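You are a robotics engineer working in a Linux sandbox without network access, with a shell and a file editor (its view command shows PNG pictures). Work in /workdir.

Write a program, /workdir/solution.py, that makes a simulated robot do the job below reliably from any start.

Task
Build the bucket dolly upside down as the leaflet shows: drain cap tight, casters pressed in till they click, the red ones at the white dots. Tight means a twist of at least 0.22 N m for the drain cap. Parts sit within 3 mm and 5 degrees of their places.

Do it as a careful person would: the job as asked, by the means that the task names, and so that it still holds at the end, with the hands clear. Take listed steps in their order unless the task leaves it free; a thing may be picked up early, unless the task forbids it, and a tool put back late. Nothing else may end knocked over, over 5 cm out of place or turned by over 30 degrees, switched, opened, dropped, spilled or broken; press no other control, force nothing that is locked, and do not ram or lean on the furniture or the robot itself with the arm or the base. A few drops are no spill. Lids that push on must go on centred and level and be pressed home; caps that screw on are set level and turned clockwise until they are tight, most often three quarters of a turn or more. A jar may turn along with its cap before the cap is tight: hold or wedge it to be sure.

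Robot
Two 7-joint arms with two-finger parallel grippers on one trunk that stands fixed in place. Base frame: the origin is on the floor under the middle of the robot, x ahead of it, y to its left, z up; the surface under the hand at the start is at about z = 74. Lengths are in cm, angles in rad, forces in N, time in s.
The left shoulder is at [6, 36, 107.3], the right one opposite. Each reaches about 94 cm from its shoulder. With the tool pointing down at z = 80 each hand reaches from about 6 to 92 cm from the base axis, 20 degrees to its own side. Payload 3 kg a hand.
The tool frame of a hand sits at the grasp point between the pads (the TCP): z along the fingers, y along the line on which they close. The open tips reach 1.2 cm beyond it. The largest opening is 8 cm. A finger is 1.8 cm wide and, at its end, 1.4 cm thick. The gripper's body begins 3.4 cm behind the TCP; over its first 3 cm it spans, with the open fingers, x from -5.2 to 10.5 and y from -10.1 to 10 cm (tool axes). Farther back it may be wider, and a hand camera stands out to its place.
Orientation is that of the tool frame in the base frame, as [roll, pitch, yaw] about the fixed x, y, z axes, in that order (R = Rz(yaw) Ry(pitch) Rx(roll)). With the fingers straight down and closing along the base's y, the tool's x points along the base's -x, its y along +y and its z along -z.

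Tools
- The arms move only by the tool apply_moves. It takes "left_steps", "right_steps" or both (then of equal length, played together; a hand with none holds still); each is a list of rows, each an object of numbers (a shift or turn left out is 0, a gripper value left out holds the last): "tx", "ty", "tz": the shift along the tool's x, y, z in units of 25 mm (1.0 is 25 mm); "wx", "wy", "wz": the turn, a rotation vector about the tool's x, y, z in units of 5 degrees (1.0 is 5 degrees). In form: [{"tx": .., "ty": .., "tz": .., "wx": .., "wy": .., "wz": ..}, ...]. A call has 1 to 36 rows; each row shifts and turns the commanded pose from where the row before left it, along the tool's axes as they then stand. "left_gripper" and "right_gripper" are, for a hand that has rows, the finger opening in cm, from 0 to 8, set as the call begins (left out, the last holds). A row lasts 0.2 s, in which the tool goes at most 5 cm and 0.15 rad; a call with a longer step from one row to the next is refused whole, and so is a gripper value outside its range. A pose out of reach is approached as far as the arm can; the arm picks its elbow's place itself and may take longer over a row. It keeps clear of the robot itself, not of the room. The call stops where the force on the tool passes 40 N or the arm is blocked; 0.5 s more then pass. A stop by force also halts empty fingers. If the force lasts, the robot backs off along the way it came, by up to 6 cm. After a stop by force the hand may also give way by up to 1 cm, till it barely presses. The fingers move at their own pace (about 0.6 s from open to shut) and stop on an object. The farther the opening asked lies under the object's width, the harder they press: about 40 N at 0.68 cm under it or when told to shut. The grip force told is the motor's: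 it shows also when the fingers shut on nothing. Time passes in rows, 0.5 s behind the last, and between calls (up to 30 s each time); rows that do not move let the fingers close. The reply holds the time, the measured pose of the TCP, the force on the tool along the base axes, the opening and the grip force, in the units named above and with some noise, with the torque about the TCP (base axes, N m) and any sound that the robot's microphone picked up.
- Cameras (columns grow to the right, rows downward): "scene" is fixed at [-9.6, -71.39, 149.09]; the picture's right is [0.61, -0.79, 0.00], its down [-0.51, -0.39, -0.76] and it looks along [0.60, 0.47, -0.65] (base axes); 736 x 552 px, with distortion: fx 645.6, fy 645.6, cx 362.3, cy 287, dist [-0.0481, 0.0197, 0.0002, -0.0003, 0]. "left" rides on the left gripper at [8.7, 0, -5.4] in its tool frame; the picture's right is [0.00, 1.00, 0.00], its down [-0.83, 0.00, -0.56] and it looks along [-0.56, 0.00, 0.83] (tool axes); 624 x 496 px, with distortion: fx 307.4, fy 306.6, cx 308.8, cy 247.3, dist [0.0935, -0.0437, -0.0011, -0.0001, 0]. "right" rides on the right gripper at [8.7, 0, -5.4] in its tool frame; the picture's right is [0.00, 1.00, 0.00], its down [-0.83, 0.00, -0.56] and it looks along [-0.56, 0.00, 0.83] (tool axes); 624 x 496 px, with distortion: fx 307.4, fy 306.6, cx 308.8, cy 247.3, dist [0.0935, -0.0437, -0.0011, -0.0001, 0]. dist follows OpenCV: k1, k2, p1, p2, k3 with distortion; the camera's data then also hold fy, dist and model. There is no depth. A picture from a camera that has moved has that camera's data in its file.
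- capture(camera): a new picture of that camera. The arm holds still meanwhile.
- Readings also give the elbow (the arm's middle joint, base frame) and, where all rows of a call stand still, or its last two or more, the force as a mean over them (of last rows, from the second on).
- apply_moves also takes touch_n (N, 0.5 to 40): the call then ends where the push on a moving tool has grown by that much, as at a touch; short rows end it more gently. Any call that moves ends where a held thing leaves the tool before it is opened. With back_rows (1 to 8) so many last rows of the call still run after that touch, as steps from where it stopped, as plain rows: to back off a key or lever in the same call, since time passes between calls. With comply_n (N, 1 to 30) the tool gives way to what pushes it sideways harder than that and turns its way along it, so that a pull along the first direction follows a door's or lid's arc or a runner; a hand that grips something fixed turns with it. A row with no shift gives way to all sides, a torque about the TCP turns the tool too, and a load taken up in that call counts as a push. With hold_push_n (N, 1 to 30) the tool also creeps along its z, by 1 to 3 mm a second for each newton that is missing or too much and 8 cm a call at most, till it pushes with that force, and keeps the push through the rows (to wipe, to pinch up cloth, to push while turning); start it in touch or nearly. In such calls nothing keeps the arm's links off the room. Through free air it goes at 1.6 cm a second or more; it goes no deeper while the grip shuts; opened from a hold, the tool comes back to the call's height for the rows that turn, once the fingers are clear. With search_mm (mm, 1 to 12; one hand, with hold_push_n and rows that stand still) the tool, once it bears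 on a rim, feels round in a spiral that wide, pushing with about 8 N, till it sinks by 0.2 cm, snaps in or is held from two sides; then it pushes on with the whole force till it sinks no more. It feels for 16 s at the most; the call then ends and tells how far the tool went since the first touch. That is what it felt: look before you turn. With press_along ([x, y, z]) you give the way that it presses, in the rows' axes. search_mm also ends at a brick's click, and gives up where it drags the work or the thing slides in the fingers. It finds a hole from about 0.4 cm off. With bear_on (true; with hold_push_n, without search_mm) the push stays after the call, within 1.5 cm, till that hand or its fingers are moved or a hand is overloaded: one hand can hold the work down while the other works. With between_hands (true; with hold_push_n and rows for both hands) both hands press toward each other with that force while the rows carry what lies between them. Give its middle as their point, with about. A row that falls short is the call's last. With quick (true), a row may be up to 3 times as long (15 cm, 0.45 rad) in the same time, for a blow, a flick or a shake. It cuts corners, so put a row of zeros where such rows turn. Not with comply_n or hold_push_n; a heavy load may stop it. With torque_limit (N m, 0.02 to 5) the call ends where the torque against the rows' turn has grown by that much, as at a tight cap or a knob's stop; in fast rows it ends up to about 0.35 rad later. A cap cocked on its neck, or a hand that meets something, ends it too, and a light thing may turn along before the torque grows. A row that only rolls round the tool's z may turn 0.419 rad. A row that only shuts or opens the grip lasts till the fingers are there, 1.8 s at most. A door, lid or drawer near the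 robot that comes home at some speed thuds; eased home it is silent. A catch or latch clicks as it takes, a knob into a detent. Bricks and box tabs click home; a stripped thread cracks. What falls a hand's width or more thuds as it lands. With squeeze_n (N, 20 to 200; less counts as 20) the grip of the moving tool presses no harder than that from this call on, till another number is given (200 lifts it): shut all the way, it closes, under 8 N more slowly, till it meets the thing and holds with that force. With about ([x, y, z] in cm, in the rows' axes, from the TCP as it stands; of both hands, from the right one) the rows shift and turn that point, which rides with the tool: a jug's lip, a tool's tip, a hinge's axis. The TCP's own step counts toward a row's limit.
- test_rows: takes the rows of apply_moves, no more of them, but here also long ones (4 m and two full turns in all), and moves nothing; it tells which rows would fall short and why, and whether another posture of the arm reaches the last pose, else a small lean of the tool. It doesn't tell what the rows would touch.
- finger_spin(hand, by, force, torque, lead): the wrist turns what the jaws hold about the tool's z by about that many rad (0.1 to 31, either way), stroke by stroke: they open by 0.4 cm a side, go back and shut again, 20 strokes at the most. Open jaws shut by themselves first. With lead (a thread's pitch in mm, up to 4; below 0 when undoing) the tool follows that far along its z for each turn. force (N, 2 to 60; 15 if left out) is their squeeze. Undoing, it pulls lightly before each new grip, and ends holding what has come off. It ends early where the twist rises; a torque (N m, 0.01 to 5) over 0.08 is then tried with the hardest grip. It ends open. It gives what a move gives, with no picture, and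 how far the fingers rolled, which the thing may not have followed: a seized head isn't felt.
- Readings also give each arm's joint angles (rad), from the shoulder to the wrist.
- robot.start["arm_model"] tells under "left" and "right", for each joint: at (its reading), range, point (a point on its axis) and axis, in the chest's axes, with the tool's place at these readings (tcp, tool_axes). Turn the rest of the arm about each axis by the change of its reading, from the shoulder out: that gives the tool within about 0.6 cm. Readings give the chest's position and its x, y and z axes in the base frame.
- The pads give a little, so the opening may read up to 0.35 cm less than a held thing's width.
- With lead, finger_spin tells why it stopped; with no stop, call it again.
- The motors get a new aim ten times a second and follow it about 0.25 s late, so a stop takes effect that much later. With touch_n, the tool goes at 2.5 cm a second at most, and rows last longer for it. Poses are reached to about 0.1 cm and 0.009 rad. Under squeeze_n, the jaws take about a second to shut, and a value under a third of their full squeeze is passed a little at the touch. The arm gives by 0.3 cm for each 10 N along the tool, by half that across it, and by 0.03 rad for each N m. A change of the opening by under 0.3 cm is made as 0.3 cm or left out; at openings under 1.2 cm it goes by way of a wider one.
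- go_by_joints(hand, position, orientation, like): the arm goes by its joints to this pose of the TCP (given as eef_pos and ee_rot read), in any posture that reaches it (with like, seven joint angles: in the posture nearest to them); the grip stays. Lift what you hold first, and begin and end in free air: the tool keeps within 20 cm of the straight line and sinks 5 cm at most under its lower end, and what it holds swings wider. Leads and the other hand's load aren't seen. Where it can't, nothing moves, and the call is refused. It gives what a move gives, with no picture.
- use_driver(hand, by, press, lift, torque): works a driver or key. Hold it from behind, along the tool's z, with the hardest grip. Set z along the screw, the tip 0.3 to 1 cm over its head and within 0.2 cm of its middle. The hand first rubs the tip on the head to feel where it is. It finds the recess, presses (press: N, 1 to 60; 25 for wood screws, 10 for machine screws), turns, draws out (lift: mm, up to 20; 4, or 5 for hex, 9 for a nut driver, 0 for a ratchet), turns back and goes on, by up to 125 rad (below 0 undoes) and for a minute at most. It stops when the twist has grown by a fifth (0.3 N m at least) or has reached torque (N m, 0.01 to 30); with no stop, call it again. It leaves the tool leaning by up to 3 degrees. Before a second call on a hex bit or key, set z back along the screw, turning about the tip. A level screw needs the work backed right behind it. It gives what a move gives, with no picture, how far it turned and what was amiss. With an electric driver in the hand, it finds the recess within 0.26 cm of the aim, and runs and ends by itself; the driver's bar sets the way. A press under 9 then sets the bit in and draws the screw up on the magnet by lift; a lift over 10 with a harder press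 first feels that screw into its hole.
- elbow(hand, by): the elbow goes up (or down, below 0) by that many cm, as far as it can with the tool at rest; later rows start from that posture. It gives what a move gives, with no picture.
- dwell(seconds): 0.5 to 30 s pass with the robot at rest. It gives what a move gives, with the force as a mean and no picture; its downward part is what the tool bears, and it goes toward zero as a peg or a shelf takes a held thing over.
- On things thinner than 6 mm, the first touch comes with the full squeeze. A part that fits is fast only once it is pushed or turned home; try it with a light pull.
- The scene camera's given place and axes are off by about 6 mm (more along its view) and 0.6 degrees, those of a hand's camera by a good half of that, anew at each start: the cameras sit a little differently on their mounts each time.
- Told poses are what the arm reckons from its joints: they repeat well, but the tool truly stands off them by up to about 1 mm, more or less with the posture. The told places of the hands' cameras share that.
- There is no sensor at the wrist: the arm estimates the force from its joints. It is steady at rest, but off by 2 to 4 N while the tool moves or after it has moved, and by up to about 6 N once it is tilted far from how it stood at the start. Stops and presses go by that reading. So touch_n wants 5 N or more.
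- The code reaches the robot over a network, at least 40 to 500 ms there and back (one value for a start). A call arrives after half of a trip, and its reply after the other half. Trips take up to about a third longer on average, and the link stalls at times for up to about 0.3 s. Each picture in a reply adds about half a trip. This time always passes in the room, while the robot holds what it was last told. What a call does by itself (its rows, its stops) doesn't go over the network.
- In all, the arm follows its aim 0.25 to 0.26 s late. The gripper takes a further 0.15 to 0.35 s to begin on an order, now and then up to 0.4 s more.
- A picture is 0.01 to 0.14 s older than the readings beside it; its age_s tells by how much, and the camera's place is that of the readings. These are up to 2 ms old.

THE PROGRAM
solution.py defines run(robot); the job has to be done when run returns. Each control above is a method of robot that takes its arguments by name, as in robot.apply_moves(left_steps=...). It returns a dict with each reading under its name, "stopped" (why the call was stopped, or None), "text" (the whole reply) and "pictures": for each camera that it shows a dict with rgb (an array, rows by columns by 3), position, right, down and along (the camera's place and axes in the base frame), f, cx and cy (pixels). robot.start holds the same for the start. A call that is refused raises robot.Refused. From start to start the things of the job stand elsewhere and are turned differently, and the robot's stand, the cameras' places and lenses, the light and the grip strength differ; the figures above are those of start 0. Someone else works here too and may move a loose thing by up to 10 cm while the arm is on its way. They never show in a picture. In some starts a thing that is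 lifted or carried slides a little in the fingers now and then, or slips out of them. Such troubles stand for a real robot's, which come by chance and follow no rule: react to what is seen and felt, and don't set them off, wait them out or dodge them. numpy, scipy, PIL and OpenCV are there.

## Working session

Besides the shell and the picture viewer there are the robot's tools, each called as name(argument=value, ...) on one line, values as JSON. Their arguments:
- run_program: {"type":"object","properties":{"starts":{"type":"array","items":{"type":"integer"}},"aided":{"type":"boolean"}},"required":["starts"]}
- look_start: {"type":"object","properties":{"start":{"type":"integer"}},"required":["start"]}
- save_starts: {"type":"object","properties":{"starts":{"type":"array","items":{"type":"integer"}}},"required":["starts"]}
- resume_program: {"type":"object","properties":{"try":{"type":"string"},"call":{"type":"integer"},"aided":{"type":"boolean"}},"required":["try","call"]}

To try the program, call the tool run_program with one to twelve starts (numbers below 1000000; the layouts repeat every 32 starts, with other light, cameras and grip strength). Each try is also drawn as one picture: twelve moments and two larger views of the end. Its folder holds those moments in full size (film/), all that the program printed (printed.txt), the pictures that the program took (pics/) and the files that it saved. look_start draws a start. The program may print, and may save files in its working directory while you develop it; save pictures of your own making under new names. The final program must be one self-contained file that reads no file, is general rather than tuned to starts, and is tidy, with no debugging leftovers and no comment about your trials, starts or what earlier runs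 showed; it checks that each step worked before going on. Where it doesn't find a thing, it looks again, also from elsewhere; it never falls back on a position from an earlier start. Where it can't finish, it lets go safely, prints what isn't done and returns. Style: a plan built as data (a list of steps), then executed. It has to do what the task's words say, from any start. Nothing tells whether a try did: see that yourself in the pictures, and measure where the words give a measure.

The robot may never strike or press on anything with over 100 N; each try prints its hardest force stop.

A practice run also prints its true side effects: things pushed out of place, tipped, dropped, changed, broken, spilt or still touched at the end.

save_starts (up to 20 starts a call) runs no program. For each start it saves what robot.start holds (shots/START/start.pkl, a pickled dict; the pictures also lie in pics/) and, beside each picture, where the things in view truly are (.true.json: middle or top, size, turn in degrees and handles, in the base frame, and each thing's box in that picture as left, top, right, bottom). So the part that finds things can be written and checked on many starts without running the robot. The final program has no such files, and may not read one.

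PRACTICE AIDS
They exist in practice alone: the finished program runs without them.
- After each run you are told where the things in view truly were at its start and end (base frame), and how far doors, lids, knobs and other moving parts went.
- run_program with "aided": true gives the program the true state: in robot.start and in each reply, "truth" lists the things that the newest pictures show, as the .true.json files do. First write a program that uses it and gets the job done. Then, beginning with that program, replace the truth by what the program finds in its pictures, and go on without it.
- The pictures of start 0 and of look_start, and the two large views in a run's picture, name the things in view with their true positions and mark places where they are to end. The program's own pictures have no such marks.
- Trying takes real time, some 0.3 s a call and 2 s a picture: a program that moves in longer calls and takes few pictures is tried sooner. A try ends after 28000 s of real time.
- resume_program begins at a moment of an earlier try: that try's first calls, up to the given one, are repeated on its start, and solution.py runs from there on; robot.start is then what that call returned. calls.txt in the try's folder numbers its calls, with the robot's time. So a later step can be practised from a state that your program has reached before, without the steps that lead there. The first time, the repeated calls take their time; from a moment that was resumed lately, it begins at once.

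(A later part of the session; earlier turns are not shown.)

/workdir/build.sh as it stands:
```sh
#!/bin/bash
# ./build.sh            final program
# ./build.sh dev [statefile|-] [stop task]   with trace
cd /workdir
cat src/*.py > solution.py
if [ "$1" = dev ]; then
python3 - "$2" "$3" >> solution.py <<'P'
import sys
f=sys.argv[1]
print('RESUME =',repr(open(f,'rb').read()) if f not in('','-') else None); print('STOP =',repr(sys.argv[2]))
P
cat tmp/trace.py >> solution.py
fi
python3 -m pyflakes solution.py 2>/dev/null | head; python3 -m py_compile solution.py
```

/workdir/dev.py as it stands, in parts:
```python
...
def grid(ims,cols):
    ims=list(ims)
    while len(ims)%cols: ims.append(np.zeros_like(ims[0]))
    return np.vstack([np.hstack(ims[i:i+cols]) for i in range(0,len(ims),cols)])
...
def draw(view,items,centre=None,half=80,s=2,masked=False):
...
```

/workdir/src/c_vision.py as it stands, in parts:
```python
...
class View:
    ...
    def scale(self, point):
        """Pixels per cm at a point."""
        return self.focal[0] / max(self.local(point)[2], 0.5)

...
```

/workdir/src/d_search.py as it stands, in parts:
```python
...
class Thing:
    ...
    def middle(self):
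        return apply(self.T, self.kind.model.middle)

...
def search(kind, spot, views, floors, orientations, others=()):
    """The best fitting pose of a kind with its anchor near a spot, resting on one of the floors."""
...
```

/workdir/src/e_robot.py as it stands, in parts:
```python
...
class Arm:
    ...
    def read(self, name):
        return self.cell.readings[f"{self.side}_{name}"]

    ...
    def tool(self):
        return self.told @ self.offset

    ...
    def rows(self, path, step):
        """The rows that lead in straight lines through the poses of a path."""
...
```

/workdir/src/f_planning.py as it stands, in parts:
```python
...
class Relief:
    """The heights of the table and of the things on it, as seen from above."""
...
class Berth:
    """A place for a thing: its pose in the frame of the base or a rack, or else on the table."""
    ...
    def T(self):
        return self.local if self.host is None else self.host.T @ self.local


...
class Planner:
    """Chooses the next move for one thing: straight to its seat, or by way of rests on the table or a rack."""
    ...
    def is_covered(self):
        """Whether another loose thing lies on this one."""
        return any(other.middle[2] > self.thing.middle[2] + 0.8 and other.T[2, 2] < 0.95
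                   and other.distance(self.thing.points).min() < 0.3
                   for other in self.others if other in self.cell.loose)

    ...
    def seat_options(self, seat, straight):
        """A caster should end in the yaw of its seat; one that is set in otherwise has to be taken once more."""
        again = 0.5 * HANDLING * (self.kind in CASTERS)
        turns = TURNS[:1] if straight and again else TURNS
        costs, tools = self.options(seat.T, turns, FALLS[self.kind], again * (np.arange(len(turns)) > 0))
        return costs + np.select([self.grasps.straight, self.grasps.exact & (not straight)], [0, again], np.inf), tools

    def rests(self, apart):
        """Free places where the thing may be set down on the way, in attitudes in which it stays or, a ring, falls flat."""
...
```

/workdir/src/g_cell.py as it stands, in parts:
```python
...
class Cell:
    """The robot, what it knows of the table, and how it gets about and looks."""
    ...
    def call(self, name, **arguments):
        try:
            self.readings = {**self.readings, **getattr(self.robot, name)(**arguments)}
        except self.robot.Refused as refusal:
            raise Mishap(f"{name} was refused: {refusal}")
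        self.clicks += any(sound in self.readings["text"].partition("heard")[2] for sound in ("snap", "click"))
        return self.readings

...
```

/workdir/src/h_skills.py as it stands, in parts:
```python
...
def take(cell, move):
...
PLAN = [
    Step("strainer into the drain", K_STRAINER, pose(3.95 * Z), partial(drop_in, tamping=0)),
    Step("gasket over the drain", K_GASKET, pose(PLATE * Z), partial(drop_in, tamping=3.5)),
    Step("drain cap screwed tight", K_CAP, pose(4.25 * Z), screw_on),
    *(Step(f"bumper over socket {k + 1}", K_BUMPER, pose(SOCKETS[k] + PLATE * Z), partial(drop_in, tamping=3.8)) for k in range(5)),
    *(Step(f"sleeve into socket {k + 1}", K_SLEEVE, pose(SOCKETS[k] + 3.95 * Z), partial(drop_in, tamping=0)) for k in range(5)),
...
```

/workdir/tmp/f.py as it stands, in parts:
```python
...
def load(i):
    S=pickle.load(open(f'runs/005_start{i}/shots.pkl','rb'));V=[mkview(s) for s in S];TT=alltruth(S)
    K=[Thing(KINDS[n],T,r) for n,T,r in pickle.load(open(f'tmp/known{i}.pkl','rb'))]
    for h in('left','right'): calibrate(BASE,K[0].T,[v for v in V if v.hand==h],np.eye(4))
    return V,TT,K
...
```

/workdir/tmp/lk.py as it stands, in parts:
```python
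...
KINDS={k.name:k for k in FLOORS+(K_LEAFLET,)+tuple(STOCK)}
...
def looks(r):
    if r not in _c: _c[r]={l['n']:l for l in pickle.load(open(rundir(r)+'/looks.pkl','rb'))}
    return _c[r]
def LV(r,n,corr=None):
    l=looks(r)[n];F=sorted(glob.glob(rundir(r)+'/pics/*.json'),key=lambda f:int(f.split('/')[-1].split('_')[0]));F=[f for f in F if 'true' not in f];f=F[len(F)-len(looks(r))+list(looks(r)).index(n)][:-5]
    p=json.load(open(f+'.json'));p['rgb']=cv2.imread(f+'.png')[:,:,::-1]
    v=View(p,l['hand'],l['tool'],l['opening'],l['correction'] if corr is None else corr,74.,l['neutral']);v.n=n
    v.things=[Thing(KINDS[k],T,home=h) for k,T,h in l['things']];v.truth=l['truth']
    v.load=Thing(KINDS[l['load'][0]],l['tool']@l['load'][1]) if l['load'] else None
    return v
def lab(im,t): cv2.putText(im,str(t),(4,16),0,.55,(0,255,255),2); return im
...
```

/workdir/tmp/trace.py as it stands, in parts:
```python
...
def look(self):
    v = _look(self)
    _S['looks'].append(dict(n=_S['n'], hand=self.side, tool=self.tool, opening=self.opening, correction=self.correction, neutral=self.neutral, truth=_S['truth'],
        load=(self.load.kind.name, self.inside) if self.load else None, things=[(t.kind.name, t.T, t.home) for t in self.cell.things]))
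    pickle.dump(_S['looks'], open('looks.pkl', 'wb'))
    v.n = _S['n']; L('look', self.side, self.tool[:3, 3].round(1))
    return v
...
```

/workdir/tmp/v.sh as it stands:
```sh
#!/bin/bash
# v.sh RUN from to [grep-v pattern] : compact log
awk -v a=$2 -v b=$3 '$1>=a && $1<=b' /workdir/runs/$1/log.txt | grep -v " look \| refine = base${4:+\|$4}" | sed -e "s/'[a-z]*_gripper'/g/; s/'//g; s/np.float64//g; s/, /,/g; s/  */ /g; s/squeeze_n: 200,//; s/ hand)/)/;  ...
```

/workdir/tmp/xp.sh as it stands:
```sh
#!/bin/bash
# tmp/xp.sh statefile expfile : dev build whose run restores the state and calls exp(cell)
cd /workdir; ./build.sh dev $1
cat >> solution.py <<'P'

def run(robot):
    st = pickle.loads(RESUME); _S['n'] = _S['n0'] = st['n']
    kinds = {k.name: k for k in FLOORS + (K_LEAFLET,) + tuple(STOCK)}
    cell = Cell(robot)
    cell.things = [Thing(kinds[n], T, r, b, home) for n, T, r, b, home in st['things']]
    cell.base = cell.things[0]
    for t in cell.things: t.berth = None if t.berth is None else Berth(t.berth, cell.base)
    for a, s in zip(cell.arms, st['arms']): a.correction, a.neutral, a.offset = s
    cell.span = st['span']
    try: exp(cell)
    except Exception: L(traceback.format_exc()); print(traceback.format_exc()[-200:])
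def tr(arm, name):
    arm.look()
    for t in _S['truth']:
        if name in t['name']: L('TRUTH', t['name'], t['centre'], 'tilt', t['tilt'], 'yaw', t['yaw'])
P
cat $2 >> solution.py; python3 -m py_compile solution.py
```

```bash
cd /workdir && grep "TRUTH\| \. " runs/025_start11/log.txt | cut -c1-150; OMP_NUM_THREADS=1 python3 - <<'E'
import sys; sys.path.insert(0,'tmp')
from lk import *
ims=[]
for n in looks('025_start11'):
    v=LV('025_start11',n); c=np.array([63.2,-1.2,81.0]); h=v.scale(c)*5
    ims.append(lab(cv2.resize(draw(v,[],c,h,200/h),(400,400)),n))
cv2.imwrite('tmp/a.png',grid(ims,4))
E
```

```text
  94  TRUTH drain gasket [62.8, -0.4, 80.7] tilt 2 yaw -94.0
  95  . r5  p[63.98, -2.65, 85.18] F[0.6, 1.1, -1.7] Mz-0.11 w2.1 t307.2 q[0.3,0.7,0.3,1.7,-0.2,0.8,0.1]  
  96  TRUTH drain gasket [62.8, -0.4, 84.2] tilt 2 yaw -94.0
  97  . r0 {'seconds': 2} p[63.98, -2.65, 85.16] F[0.4, 1.3, -1.4] Mz-0.1 w2.1 t310.1   
  98  TRUTH drain gasket [62.8, -0.7, 79.8] tilt 37 yaw -99.0
  99  . r1 {'squeeze_n': 200, 'right_gripper': 3.0} p[63.98, -2.64, 85.16] F[0.0, 1.2, -1.5] Mz-0.1 w3.0 t311.6   
 100  TRUTH drain gasket [62.8, -0.7, 79.8] tilt 37 yaw -99.0
```

View /workdir/tmp/a.png

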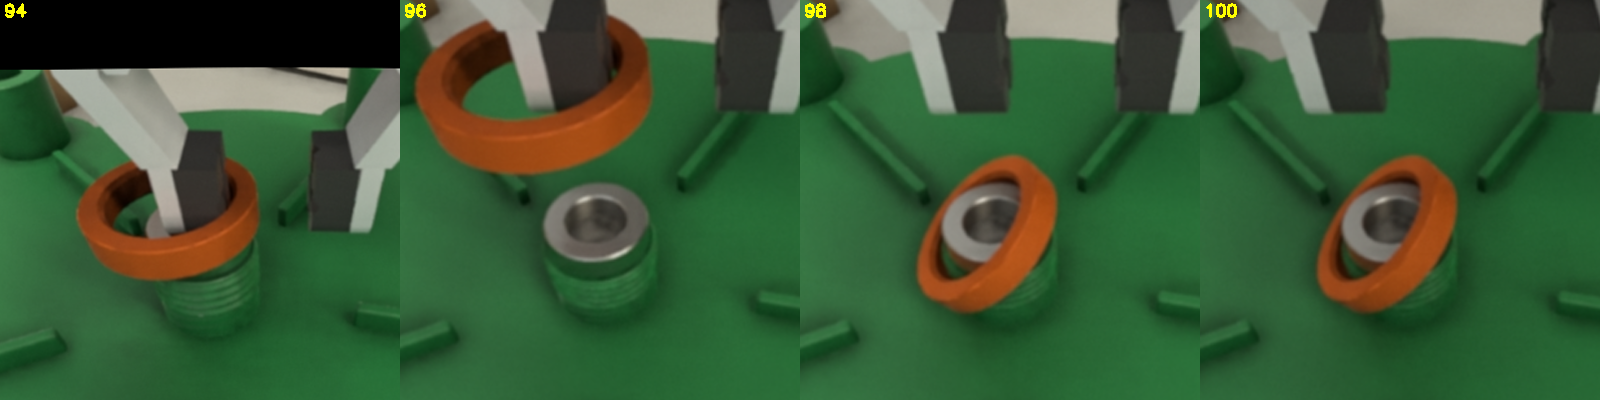

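```bash
cd /workdir; python3 - <<'E'
import glob,re,collections
c=collections.Counter()
for f in sorted(glob.glob('runs/02[024]_*/log.txt')):
    L=open(f).read().split('\n');task=''
    for i,l in enumerate(L):
        if 'carry_out:' in l: task=l.split('=====')[1].split('real')[0].strip()
        if 'seated =' in l:
            k=task.split()[0]; c[k,l.split()[-1]]+=1
            if 'False' in l:
                s=[x for x in L[i-3:i] if 'snug' in x][0]
                thud=any('thud' in x for x in L[i-8:i])
                print(f.split('/')[1],l.split()[0],task[:22],re.sub(r'moved.*?yaw \S+','',s.split('snug')[1].split('PRIOR')[0]),'THUD' if thud else '')
print(c)
E
grep -c "heard: thud" runs/02[024]_*/log.txt | tr '\n' ' '
```

```text
020_start0 241 bumper over socket 3  r0.28  TRUTH d[-0.02, 0.04, -1.59] tilt13 yaw10.0  
020_start2 116 gasket over the drain  r0.22  TRUTH d[-0.15, -0.13, -1.36] tilt19 yaw73.0  
020_start2 122 gasket over the drain  r0.26  TRUTH d[-0.19, -0.1, -1.26] tilt16 yaw72.0  
022_start4 187 bumper over socket 2  r0.29  TRUTH d[0.43, -0.03, -1.47] tilt12 yaw86.0  
022_start6 163 drain cap screwed tigh  r0.32    
022_start6 264 bumper over socket 5  r0.05  TRUTH d[-4.92, 4.68, 1.51] tilt90 yaw-88.0  
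022_start6 269 bumper over socket 5  r0.04  TRUTH d[-4.94, 4.73, 1.51] tilt90 yaw-88.0  
022_start8 107 gasket over the drain  r0.28  TRUTH d[-0.15, 0.13, -1.36] tilt19 yaw67.0  
022_start9 111 gasket over the drain  r0.30  TRUTH d[0.06, -0.03, -1.26] tilt18 yaw-167.0  
024_start11 110 gasket over the drain  r0.08  TRUTH d[-3.81, 0.4, -0.45] tilt14 yaw-87.0  THUD
024_start11 289 bumper over socket 5  r0.04  TRUTH d[4.62, 3.48, 3.44] tilt180 yaw159.0  
024_start11 294 bumper over socket 5  r0.05  TRUTH d[4.68, 3.45, 3.41] tilt180 yaw159.0  
024_start13 192 bumper over socket 1  r0.35  TRUTH d[0.04, 0.11, 0.02] tilt0 yaw173.0  
Counter({('bumper', 'True'): 67, ('sleeve', 'True'): 64, ('strainer', 'True'): 16, ('drain', 'True'): 15, ('gasket', 'True'): 12, ('bumper', 'False'): 7, ('gasket', 'False'): 5, ('drain', 'False'): 1})
runs/020_start0/log.txt:0 runs/020_start1/log.txt:0 runs/020_start2/log.txt:0 runs/020_start3/log.txt:0 runs/022_start4/log.txt:0 runs/022_start5/log.txt:0 runs/022_start6/log.txt:0 runs/022_start7/log.txt:0 runs/022_start8/log.txt:0 runs/022_start9/log.txt:0 runs/024_start10/log.txt:0 runs/024_start11/log.txt:1 runs/024_start12/log.txt:0 runs/024_start13/log.txt:0 runs/024_start14/log.txt:0 runs/024_start15/log.txt:0 
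```

```bash
cd /workdir && W=150 tmp/v.sh 024_start11 281 289 "regard"; cat > tmp/x1.py <<'E'
def exp(cell):
    arm = cell.arms[1]
    for i in range(7):
        arm.look()
        t = min((t for t in _S['truth'] if 'bumper' in t['name'] or 'gasket' in t['name']), key=lambda t: np.linalg.norm(np.array(t['centre']) - arm.tool[:3, 3]))
        L('TRUTH', cell.readings['time'], t['name'], t['centre'], 'tilt', t['tilt'], arm.tool[:3, 3], arm.tool[:3, 1])
        cell.call('dwell', seconds=0.5)
E
tmp/xp.sh runs/024_start11/state0093.pkl tmp/x1.py
```

```text
 281 . r22 {touch_n: 7} p[66.32,-15.45,82.08] F[1.3,0.1,0.6] Mz0.0 w1.01 t646.2 stopped in row 6 (right): TOUCH 
 282 . r19 {touch_n: 7} p[66.31,-15.45,82.07] F[1.1,0.4,0.2] Mz-0.15 w1.01 t647.6 stopped in row 4 (right): TOUCH 
 283 . r3 p[66.18,-15.43,82.67] F[0.7,0.5,-1.9] Mz-0.17 w1.01 t648.9 q[0.6,0.6,-0.2,1.9,-0.1,0.5,1.3] 
 284 . r23 {touch_n: 7} p[66.14,-15.49,81.6] F[0.4,0.6,1.3] Mz0.02 w1.01 t651.5 stopped in row 10 (right): TOUCH 
 285 . r1 p[66.13,-15.49,81.69] F[0.2,0.7,-0.4] Mz-0.11 w1.01 t652.4 
 286 . r1 {g: 2.49} p[66.17,-15.49,81.67] F[-0.4,-1.5,-0.2] Mz-0.06 w2.49 t653.5 
 287 . r5 p[66.17,-15.41,85.22] F[-0.2,0.7,-2.8] Mz-0.14 w2.52 t655.1 q[0.6,0.5,-0.2,2.0,-0.1,0.6,1.3] 
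 288 . r3 p[68.96,-18.28,88.25] F[-0.5,1.4,-0.4] Mz-0.12 w2.52 t656.7 q[0.5,0.5,-0.2,1.9,-0.1,0.7,1.2] 
 289 refit = [63.58,-0.2,74.02] up[0.0,0.0,1.0] yaw1.0 s0.70
 289 snug r0.04 moved [-0. 0. -0.] yaw 0.0 TRUTH d[4.62,3.48,3.44] tilt180 yaw159.0 PRIOR d[4.62,3.48,3.44] ti
 289 seated = False
 289 tamp: 
```

resume_program(try="022_start6", call=261, aided=true)

```text
start 6: the program ran to its end; ended at 575 s after 14 calls; force stops 0; side effects: none; picture: runs/026_start6/film.png
truly, at the start (base frame, cm): rubber bumper middle [52.2, -32.9, 74.8], turned -18.0 degrees; caster sleeve middle [45.8, -38.8, 75.5], turned -165.0 degrees; rubber bumper middle [51.7, -46.3, 74.8], turned 137.0 degrees; caster sleeve middle [85.8, -28.0, 75.5], turned -123.0 degrees; rubber bumper middle [60.7, -32.1, 74.8], turned -74.0 degrees; caster sleeve middle [86.9, -19.3, 75.5], turned -128.0 degrees; rubber bumper middle [87.7, -39.1, 74.8], turned 25.0 degrees; caster sleeve middle [72.0, -48.6, 75.5], turned -177.0 degrees; rubber bumper middle [69.0, -33.3, 74.8], turned 81.0 degrees; caster sleeve middle [86.1, -1.2, 75.5], turned 134.0 degrees; drain strainer middle [83.5, 4.7, 75.2], turned 150.0 degrees; drain gasket middle [70.1, -40.2, 74.4], turned -92.0 degrees; plain caster middle [63.4, 43.1, 77.2], turned -62.0 degrees; plain caster middle [62.4, 46.7, 75.5], turned -161.0 degrees; braked caster middle [59.0, 24.9, 78.8], turned -90.0 degrees; braked caster middle [83.6, 42.0, 75.5], turned 113.0 degrees
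truly, at the end (base frame, cm): rubber bumper middle [52.6, 8.9, 78.2], turned 13.0 degrees; caster sleeve middle [45.8, -38.8, 75.5], turned -165.0 degrees; rubber bumper middle [51.1, -7.7, 78.2], turned -175.0 degrees; caster sleeve middle [85.8, -28.0, 75.5], turned -123.0 degrees; rubber bumper middle [68.8, 12.6, 78.2], turned 112.0 degrees; caster sleeve middle [86.9, -19.3, 75.5], turned -128.0 degrees; rubber bumper middle [66.4, -14.4, 78.2], turned 86.0 degrees; rubber bumper middle [77.5, -1.9, 78.2], turned 62.0 degrees; caster sleeve middle [86.1, -1.2, 75.5], turned 134.0 degrees; drain strainer middle [63.2, -0.4, 79.2], turned 168.0 degrees; drain gasket middle [63.3, -0.6, 77.8], turned -58.0 degrees; plain caster middle [63.4, 43.1, 77.2], turned -62.0 degrees; plain caster middle [62.4, 46.7, 75.5], turned -161.0 degrees; braked caster middle [59.0, 24.9, 78.8], turned -90.0 degrees; braked caster middle [83.6, 42.0, 75.5], turned 113.0 degrees; plain caster middle [69.0, 25.2, 78.8], turned -90.0 degrees
```

```bash
cd /workdir && grep "TRUTH" runs/026_start6/log.txt | cut -c1-150; grep " \. " runs/026_start6/log.txt | cut -c1-110 | head -7
```

```text
  94  TRUTH 565.4 rubber bumper [66.5, -14.4, 80.4] tilt 2 [ 63.77 -14.99  81.76] [-0.99 -0.15  0.  ]
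  96  TRUTH 566.9 rubber bumper [66.5, -14.4, 80.4] tilt 2 [ 63.77 -14.99  81.77] [-0.99 -0.15 -0.  ]
  98  TRUTH 568.2 rubber bumper [66.4, -14.4, 78.2] tilt 0 [ 63.79 -14.98  81.79] [-0.99 -0.15 -0.  ]
 100  TRUTH 569.6 rubber bumper [66.4, -14.4, 78.2] tilt 0 [ 63.78 -14.98  81.78] [-0.99 -0.15 -0.  ]
 102  TRUTH 571.0 rubber bumper [66.4, -14.4, 78.2] tilt 0 [ 63.78 -14.98  81.78] [-0.99 -0.15 -0.  ]
 104  TRUTH 572.3 rubber bumper [66.4, -14.4, 78.2] tilt 0 [ 63.78 -14.98  81.78] [-0.99 -0.15 -0.  ]
 106  TRUTH 573.7 rubber bumper [66.4, -14.4, 78.2] tilt 0 [ 63.78 -14.98  81.78] [-0.99 -0.15 -0.  ]
  95  . r0 {'seconds': 0.5} p[63.76, -14.91, 81.71] F[-1.8, -0.5, -0.4] Mz0.08 w2.52 t566.9   
  97  . r0 {'seconds': 0.5} p[63.78, -14.9, 81.73] F[-0.5, 0.2, 0.0] Mz0.07 w2.52 t568.2   
  99  . r0 {'seconds': 0.5} p[63.77, -14.9, 81.72] F[-0.5, -0.1, 0.1] Mz0.06 w2.52 t569.6   
 101  . r0 {'seconds': 0.5} p[63.77, -14.9, 81.72] F[-0.6, 0.1, 0.0] Mz0.06 w2.52 t571.0   
 103  . r0 {'seconds': 0.5} p[63.77, -14.9, 81.72] F[-0.4, 0.0, 0.0] Mz0.08 w2.52 t572.3   
 105  . r0 {'seconds': 0.5} p[63.77, -14.9, 81.72] F[-0.6, -0.1, 0.1] Mz0.06 w2.52 t573.7   
 107  . r0 {'seconds': 0.5} p[63.77, -14.9, 81.72] F[-0.4, -0.1, 0.1] Mz0.08 w2.52 t575.0   
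```

```bash
cd /workdir && cat > tmp/cs.py <<'E'
import sys; sys.path.insert(0,'/workdir/tmp')
from lk import *
np.set_printoptions(precision=2,suppress=True,linewidth=200)
class Rb:
    start={f'{h}_{k}':v for h,s in (('left',1),('right',-1)) for k,v in (('eef_pos',[56,60*s,110]),('ee_rot',[np.pi,0,np.pi]),('gripper_width',8),('joint angles',[0]*7))}
def CS(run,n=None):
    f=sorted(glob.glob(f'/workdir/runs/{run}/state*.pkl'))[-1] if n is None else f'/workdir/runs/{run}/state{n:04d}.pkl'
    st=pickle.load(open(f,'rb'));c=Cell(Rb())
    c.things=[Thing(KINDS[k],T,r,b,h) for k,T,r,b,h in st['things']];c.base=c.things[0]
    for t in c.things: t.berth=None if t.berth is None else Berth(t.berth,c.base)
    c.span=st['span'];c.step=[s for s in PLAN if s.task==st['task']][0];c.seat=Berth(c.step.seat,c.base)
    return c
lean=lambda T:int(np.degrees(np.arccos(-T[2,2].clip(-1,1))))
def mv(m): return f"{m.thing.kind.name} at {m.thing.middle.round(1)} {m.arm.side} cost {m.cost:.1f} w{m.width:.2f}/{m.wide:.2f} lean {lean(m.thing.T @ m.grasp)},{lean(m.berth.T @ m.goal)} -> {m.berth.host.kind.name if m.berth.host else 'table'} {m.berth.T[:3,3].round(1)}"
def top(c,marks=(),size=700):
    R=Relief(c.things,74.);h=R.grown[150:500,200:900,0]
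    im=cv2.applyColorMap(((h-74).clip(0,14)/14*255).astype(np.uint8)[::-1,::-1].copy(),cv2.COLORMAP_TURBO)
    return im
if __name__=='__main__':
    ims=[]
    for r in sys.argv[1:]:
        c=CS(r);print(r,c.step.task,c.seat.T[:3,3],c.span)
        for t in c.loose:
            if t.kind is c.step.kind:
                P=Planner(c,t);print('  ',t.middle,t.T[:3,2],'take',P.take.min(1),'n',np.isfinite(P.take).sum(1),'covered',P.is_covered(),'seat',P.seat_options(c.seat,False)[0].min(1),'straight',P.seat_options(c.seat,True)[0].min(1),'rests',len(P.rests(0)))
        ims.append(lab(top(c),r))
    cv2.imwrite('/workdir/tmp/a.png',grid(ims,2))
E
OMP_NUM_THREADS=1 python3 tmp/cs.py 024_start10 024_start12 024_start14 024_start13
```

```text
024_start10 red caster into socket 4 [ 56.71 -14.55  78.55] ((np.float64(54.89590241862945), 85), (np.float64(-59.17744358730937), np.float64(30.197632732425397)))
   [85.91 30.2  75.5 ] [-0.03  1.   -0.  ] take [2.34  inf] n [48  0] covered False seat [0.27 0.21] straight [0.27 0.21] rests 164
024_start12 sleeve into socket 5 [62.73 -8.89 77.95] ((np.float64(45.074252417887465), 85), (np.float64(-47.310743697769816), np.float64(48.502610504217415)))
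   [66.89 -9.4  75.1 ] [0.58 0.8  0.19] take [inf inf] n [0 0] covered False seat [0.26 0.22] straight [0.26 0.22] rests 90
024_start14 grey caster into socket 1 [78.23  0.83 78.55] ((np.float64(50.07888208250478), 85), (np.float64(-54.26754380285404), np.float64(42.435906804579204)))
   [70.54 18.25 75.5 ] [-0.85  0.52 -0.  ] take [3.44  inf] n [9 0] covered False seat [6.3  6.59] straight [inf inf] rests 180
   [51.91 42.44 75.5 ] [ 0.74 -0.67 -0.  ] take [2.25  inf] n [59  0] covered False seat [6.3  6.59] straight [inf inf] rests 180
   [77.1   1.39 83.36] [ 0. -0.  1.] take [0.82 0.86] n [57 53] covered False seat [3.35 3.34] straight [inf inf] rests 180
024_start13 bumper over socket 1 [82.93 -5.49 77.45] ((np.float64(55.09900841141904), 85), (np.float64(-60.19398062772868), np.float64(40.3686878561506)))
   [ 65.55 -44.06  74.76] [-0. -0.  1.] take [ inf 0.23] n [ 0 26] covered False seat [ inf 1.94] straight [inf inf] rests 7
   [ 61.96 -60.19  74.76] [-0. -0.  1.] take [ inf 0.22] n [ 0 26] covered False seat [ inf 1.94] straight [inf inf] rests 7
   [ 71.21 -56.07  74.76] [-0. -0.  1.] take [ inf 0.24] n [ 0 28] covered False seat [ inf 1.94] straight [inf inf] rests 8
   [ 85.85 -55.69  74.76] [-0. -0.  1.] take [ inf 0.93] n [ 0 24] covered False seat [ inf 1.94] straight [inf inf] rests 7
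   [82.93 -5.49 78.21] [-0.  0.  1.] take [inf inf] n [0 0] covered False seat [ inf 1.94] straight [inf inf] rests 6
```

View /workdir/tmp/a.png

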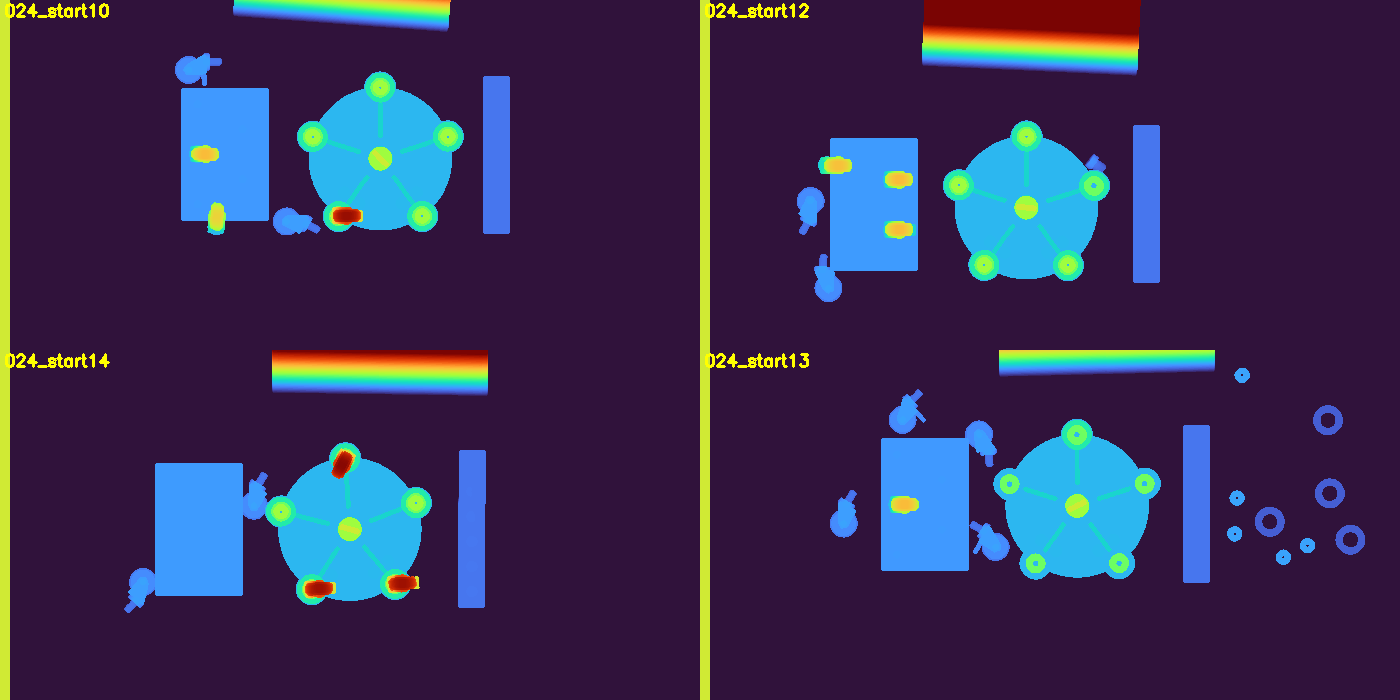

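```bash
cd /workdir
python3 - <<'E'
import glob,re,json,pickle
out=[]
for i in range(32):
    for f in glob.glob(f'shots/{i}/pics/*.true.json'):
        d=json.load(open(f)); d=d if isinstance(d,list) else d.get('things',d)
        b=[t for t in d if 'base' in t['name']]
        if b: out.append((i,b[0]['centre'][:2])); break
print(out)
for f in sorted(glob.glob('runs/02[024]_*/log.txt')):
    L=open(f).read().split('\n');mv=None;rows=[]
    for i,l in enumerate(L):
        if 'sighted:' in l: mv=l
        if 'aim =' in l and mv and 'caster' in mv.split(' at ')[0] and '-> base' in mv:
            j=i+1;n=0;ps=[]
            while not re.search(r"carry_out|aim =|regard_load:|MISHAP|_gripper'",L[j]):
                if 'touch_n' in L[j]: n+=1; ps.append(eval(re.search(r'p(\[.*?\])',L[j]).group(1)))
                j+=1
            m=re.search(r'w(\S+)/\S+ lean (\S+)',mv);h=re.search(r'HELD (.*)',l).group(1).replace(' ','')
            if n>2: rows.append(f"   {l.split()[0]} w{m.group(1)} l{m.group(2)} n{n} {h} hop{[round(a-b,2) for a,b in zip(ps[-1],ps[0])]} up{re.search(r'up(\S+ \S+)',l).group(1)}")
            else: rows.append(None)
    print(f.split('/')[1],'quick',rows.count(None));print('\n'.join(filter(None,rows))) if any(rows) else 0
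E
```

```text
[]Traceback (most recent call last):
  File "<stdin>", line 18, in <module>
AttributeError: 'NoneType' object has no attribute 'group'
```

```bash
cd /workdir && wc -l src/* && cat build.sh
```

```text
   224 src/a_geometry.py
   110 src/b_models.py
   258 src/c_vision.py
   336 src/d_search.py
   144 src/e_robot.py
   290 src/f_planning.py
   298 src/g_cell.py
   460 src/h_skills.py
  2120 total
#!/bin/bash
# ./build.sh            final program
# ./build.sh dev [statefile|-] [stop task]   with trace
cd /workdir
cat src/*.py > solution.py
if [ "$1" = dev ]; then
python3 - "$2" "$3" >> solution.py <<'P'
import sys
f=sys.argv[1]
print('RESUME =',repr(open(f,'rb').read()) if f not in('','-') else None); print('STOP =',repr(sys.argv[2]))
P
cat tmp/trace.py >> solution.py
fi
python3 -m pyflakes solution.py 2>/dev/null | head; python3 -m py_compile solution.py
```

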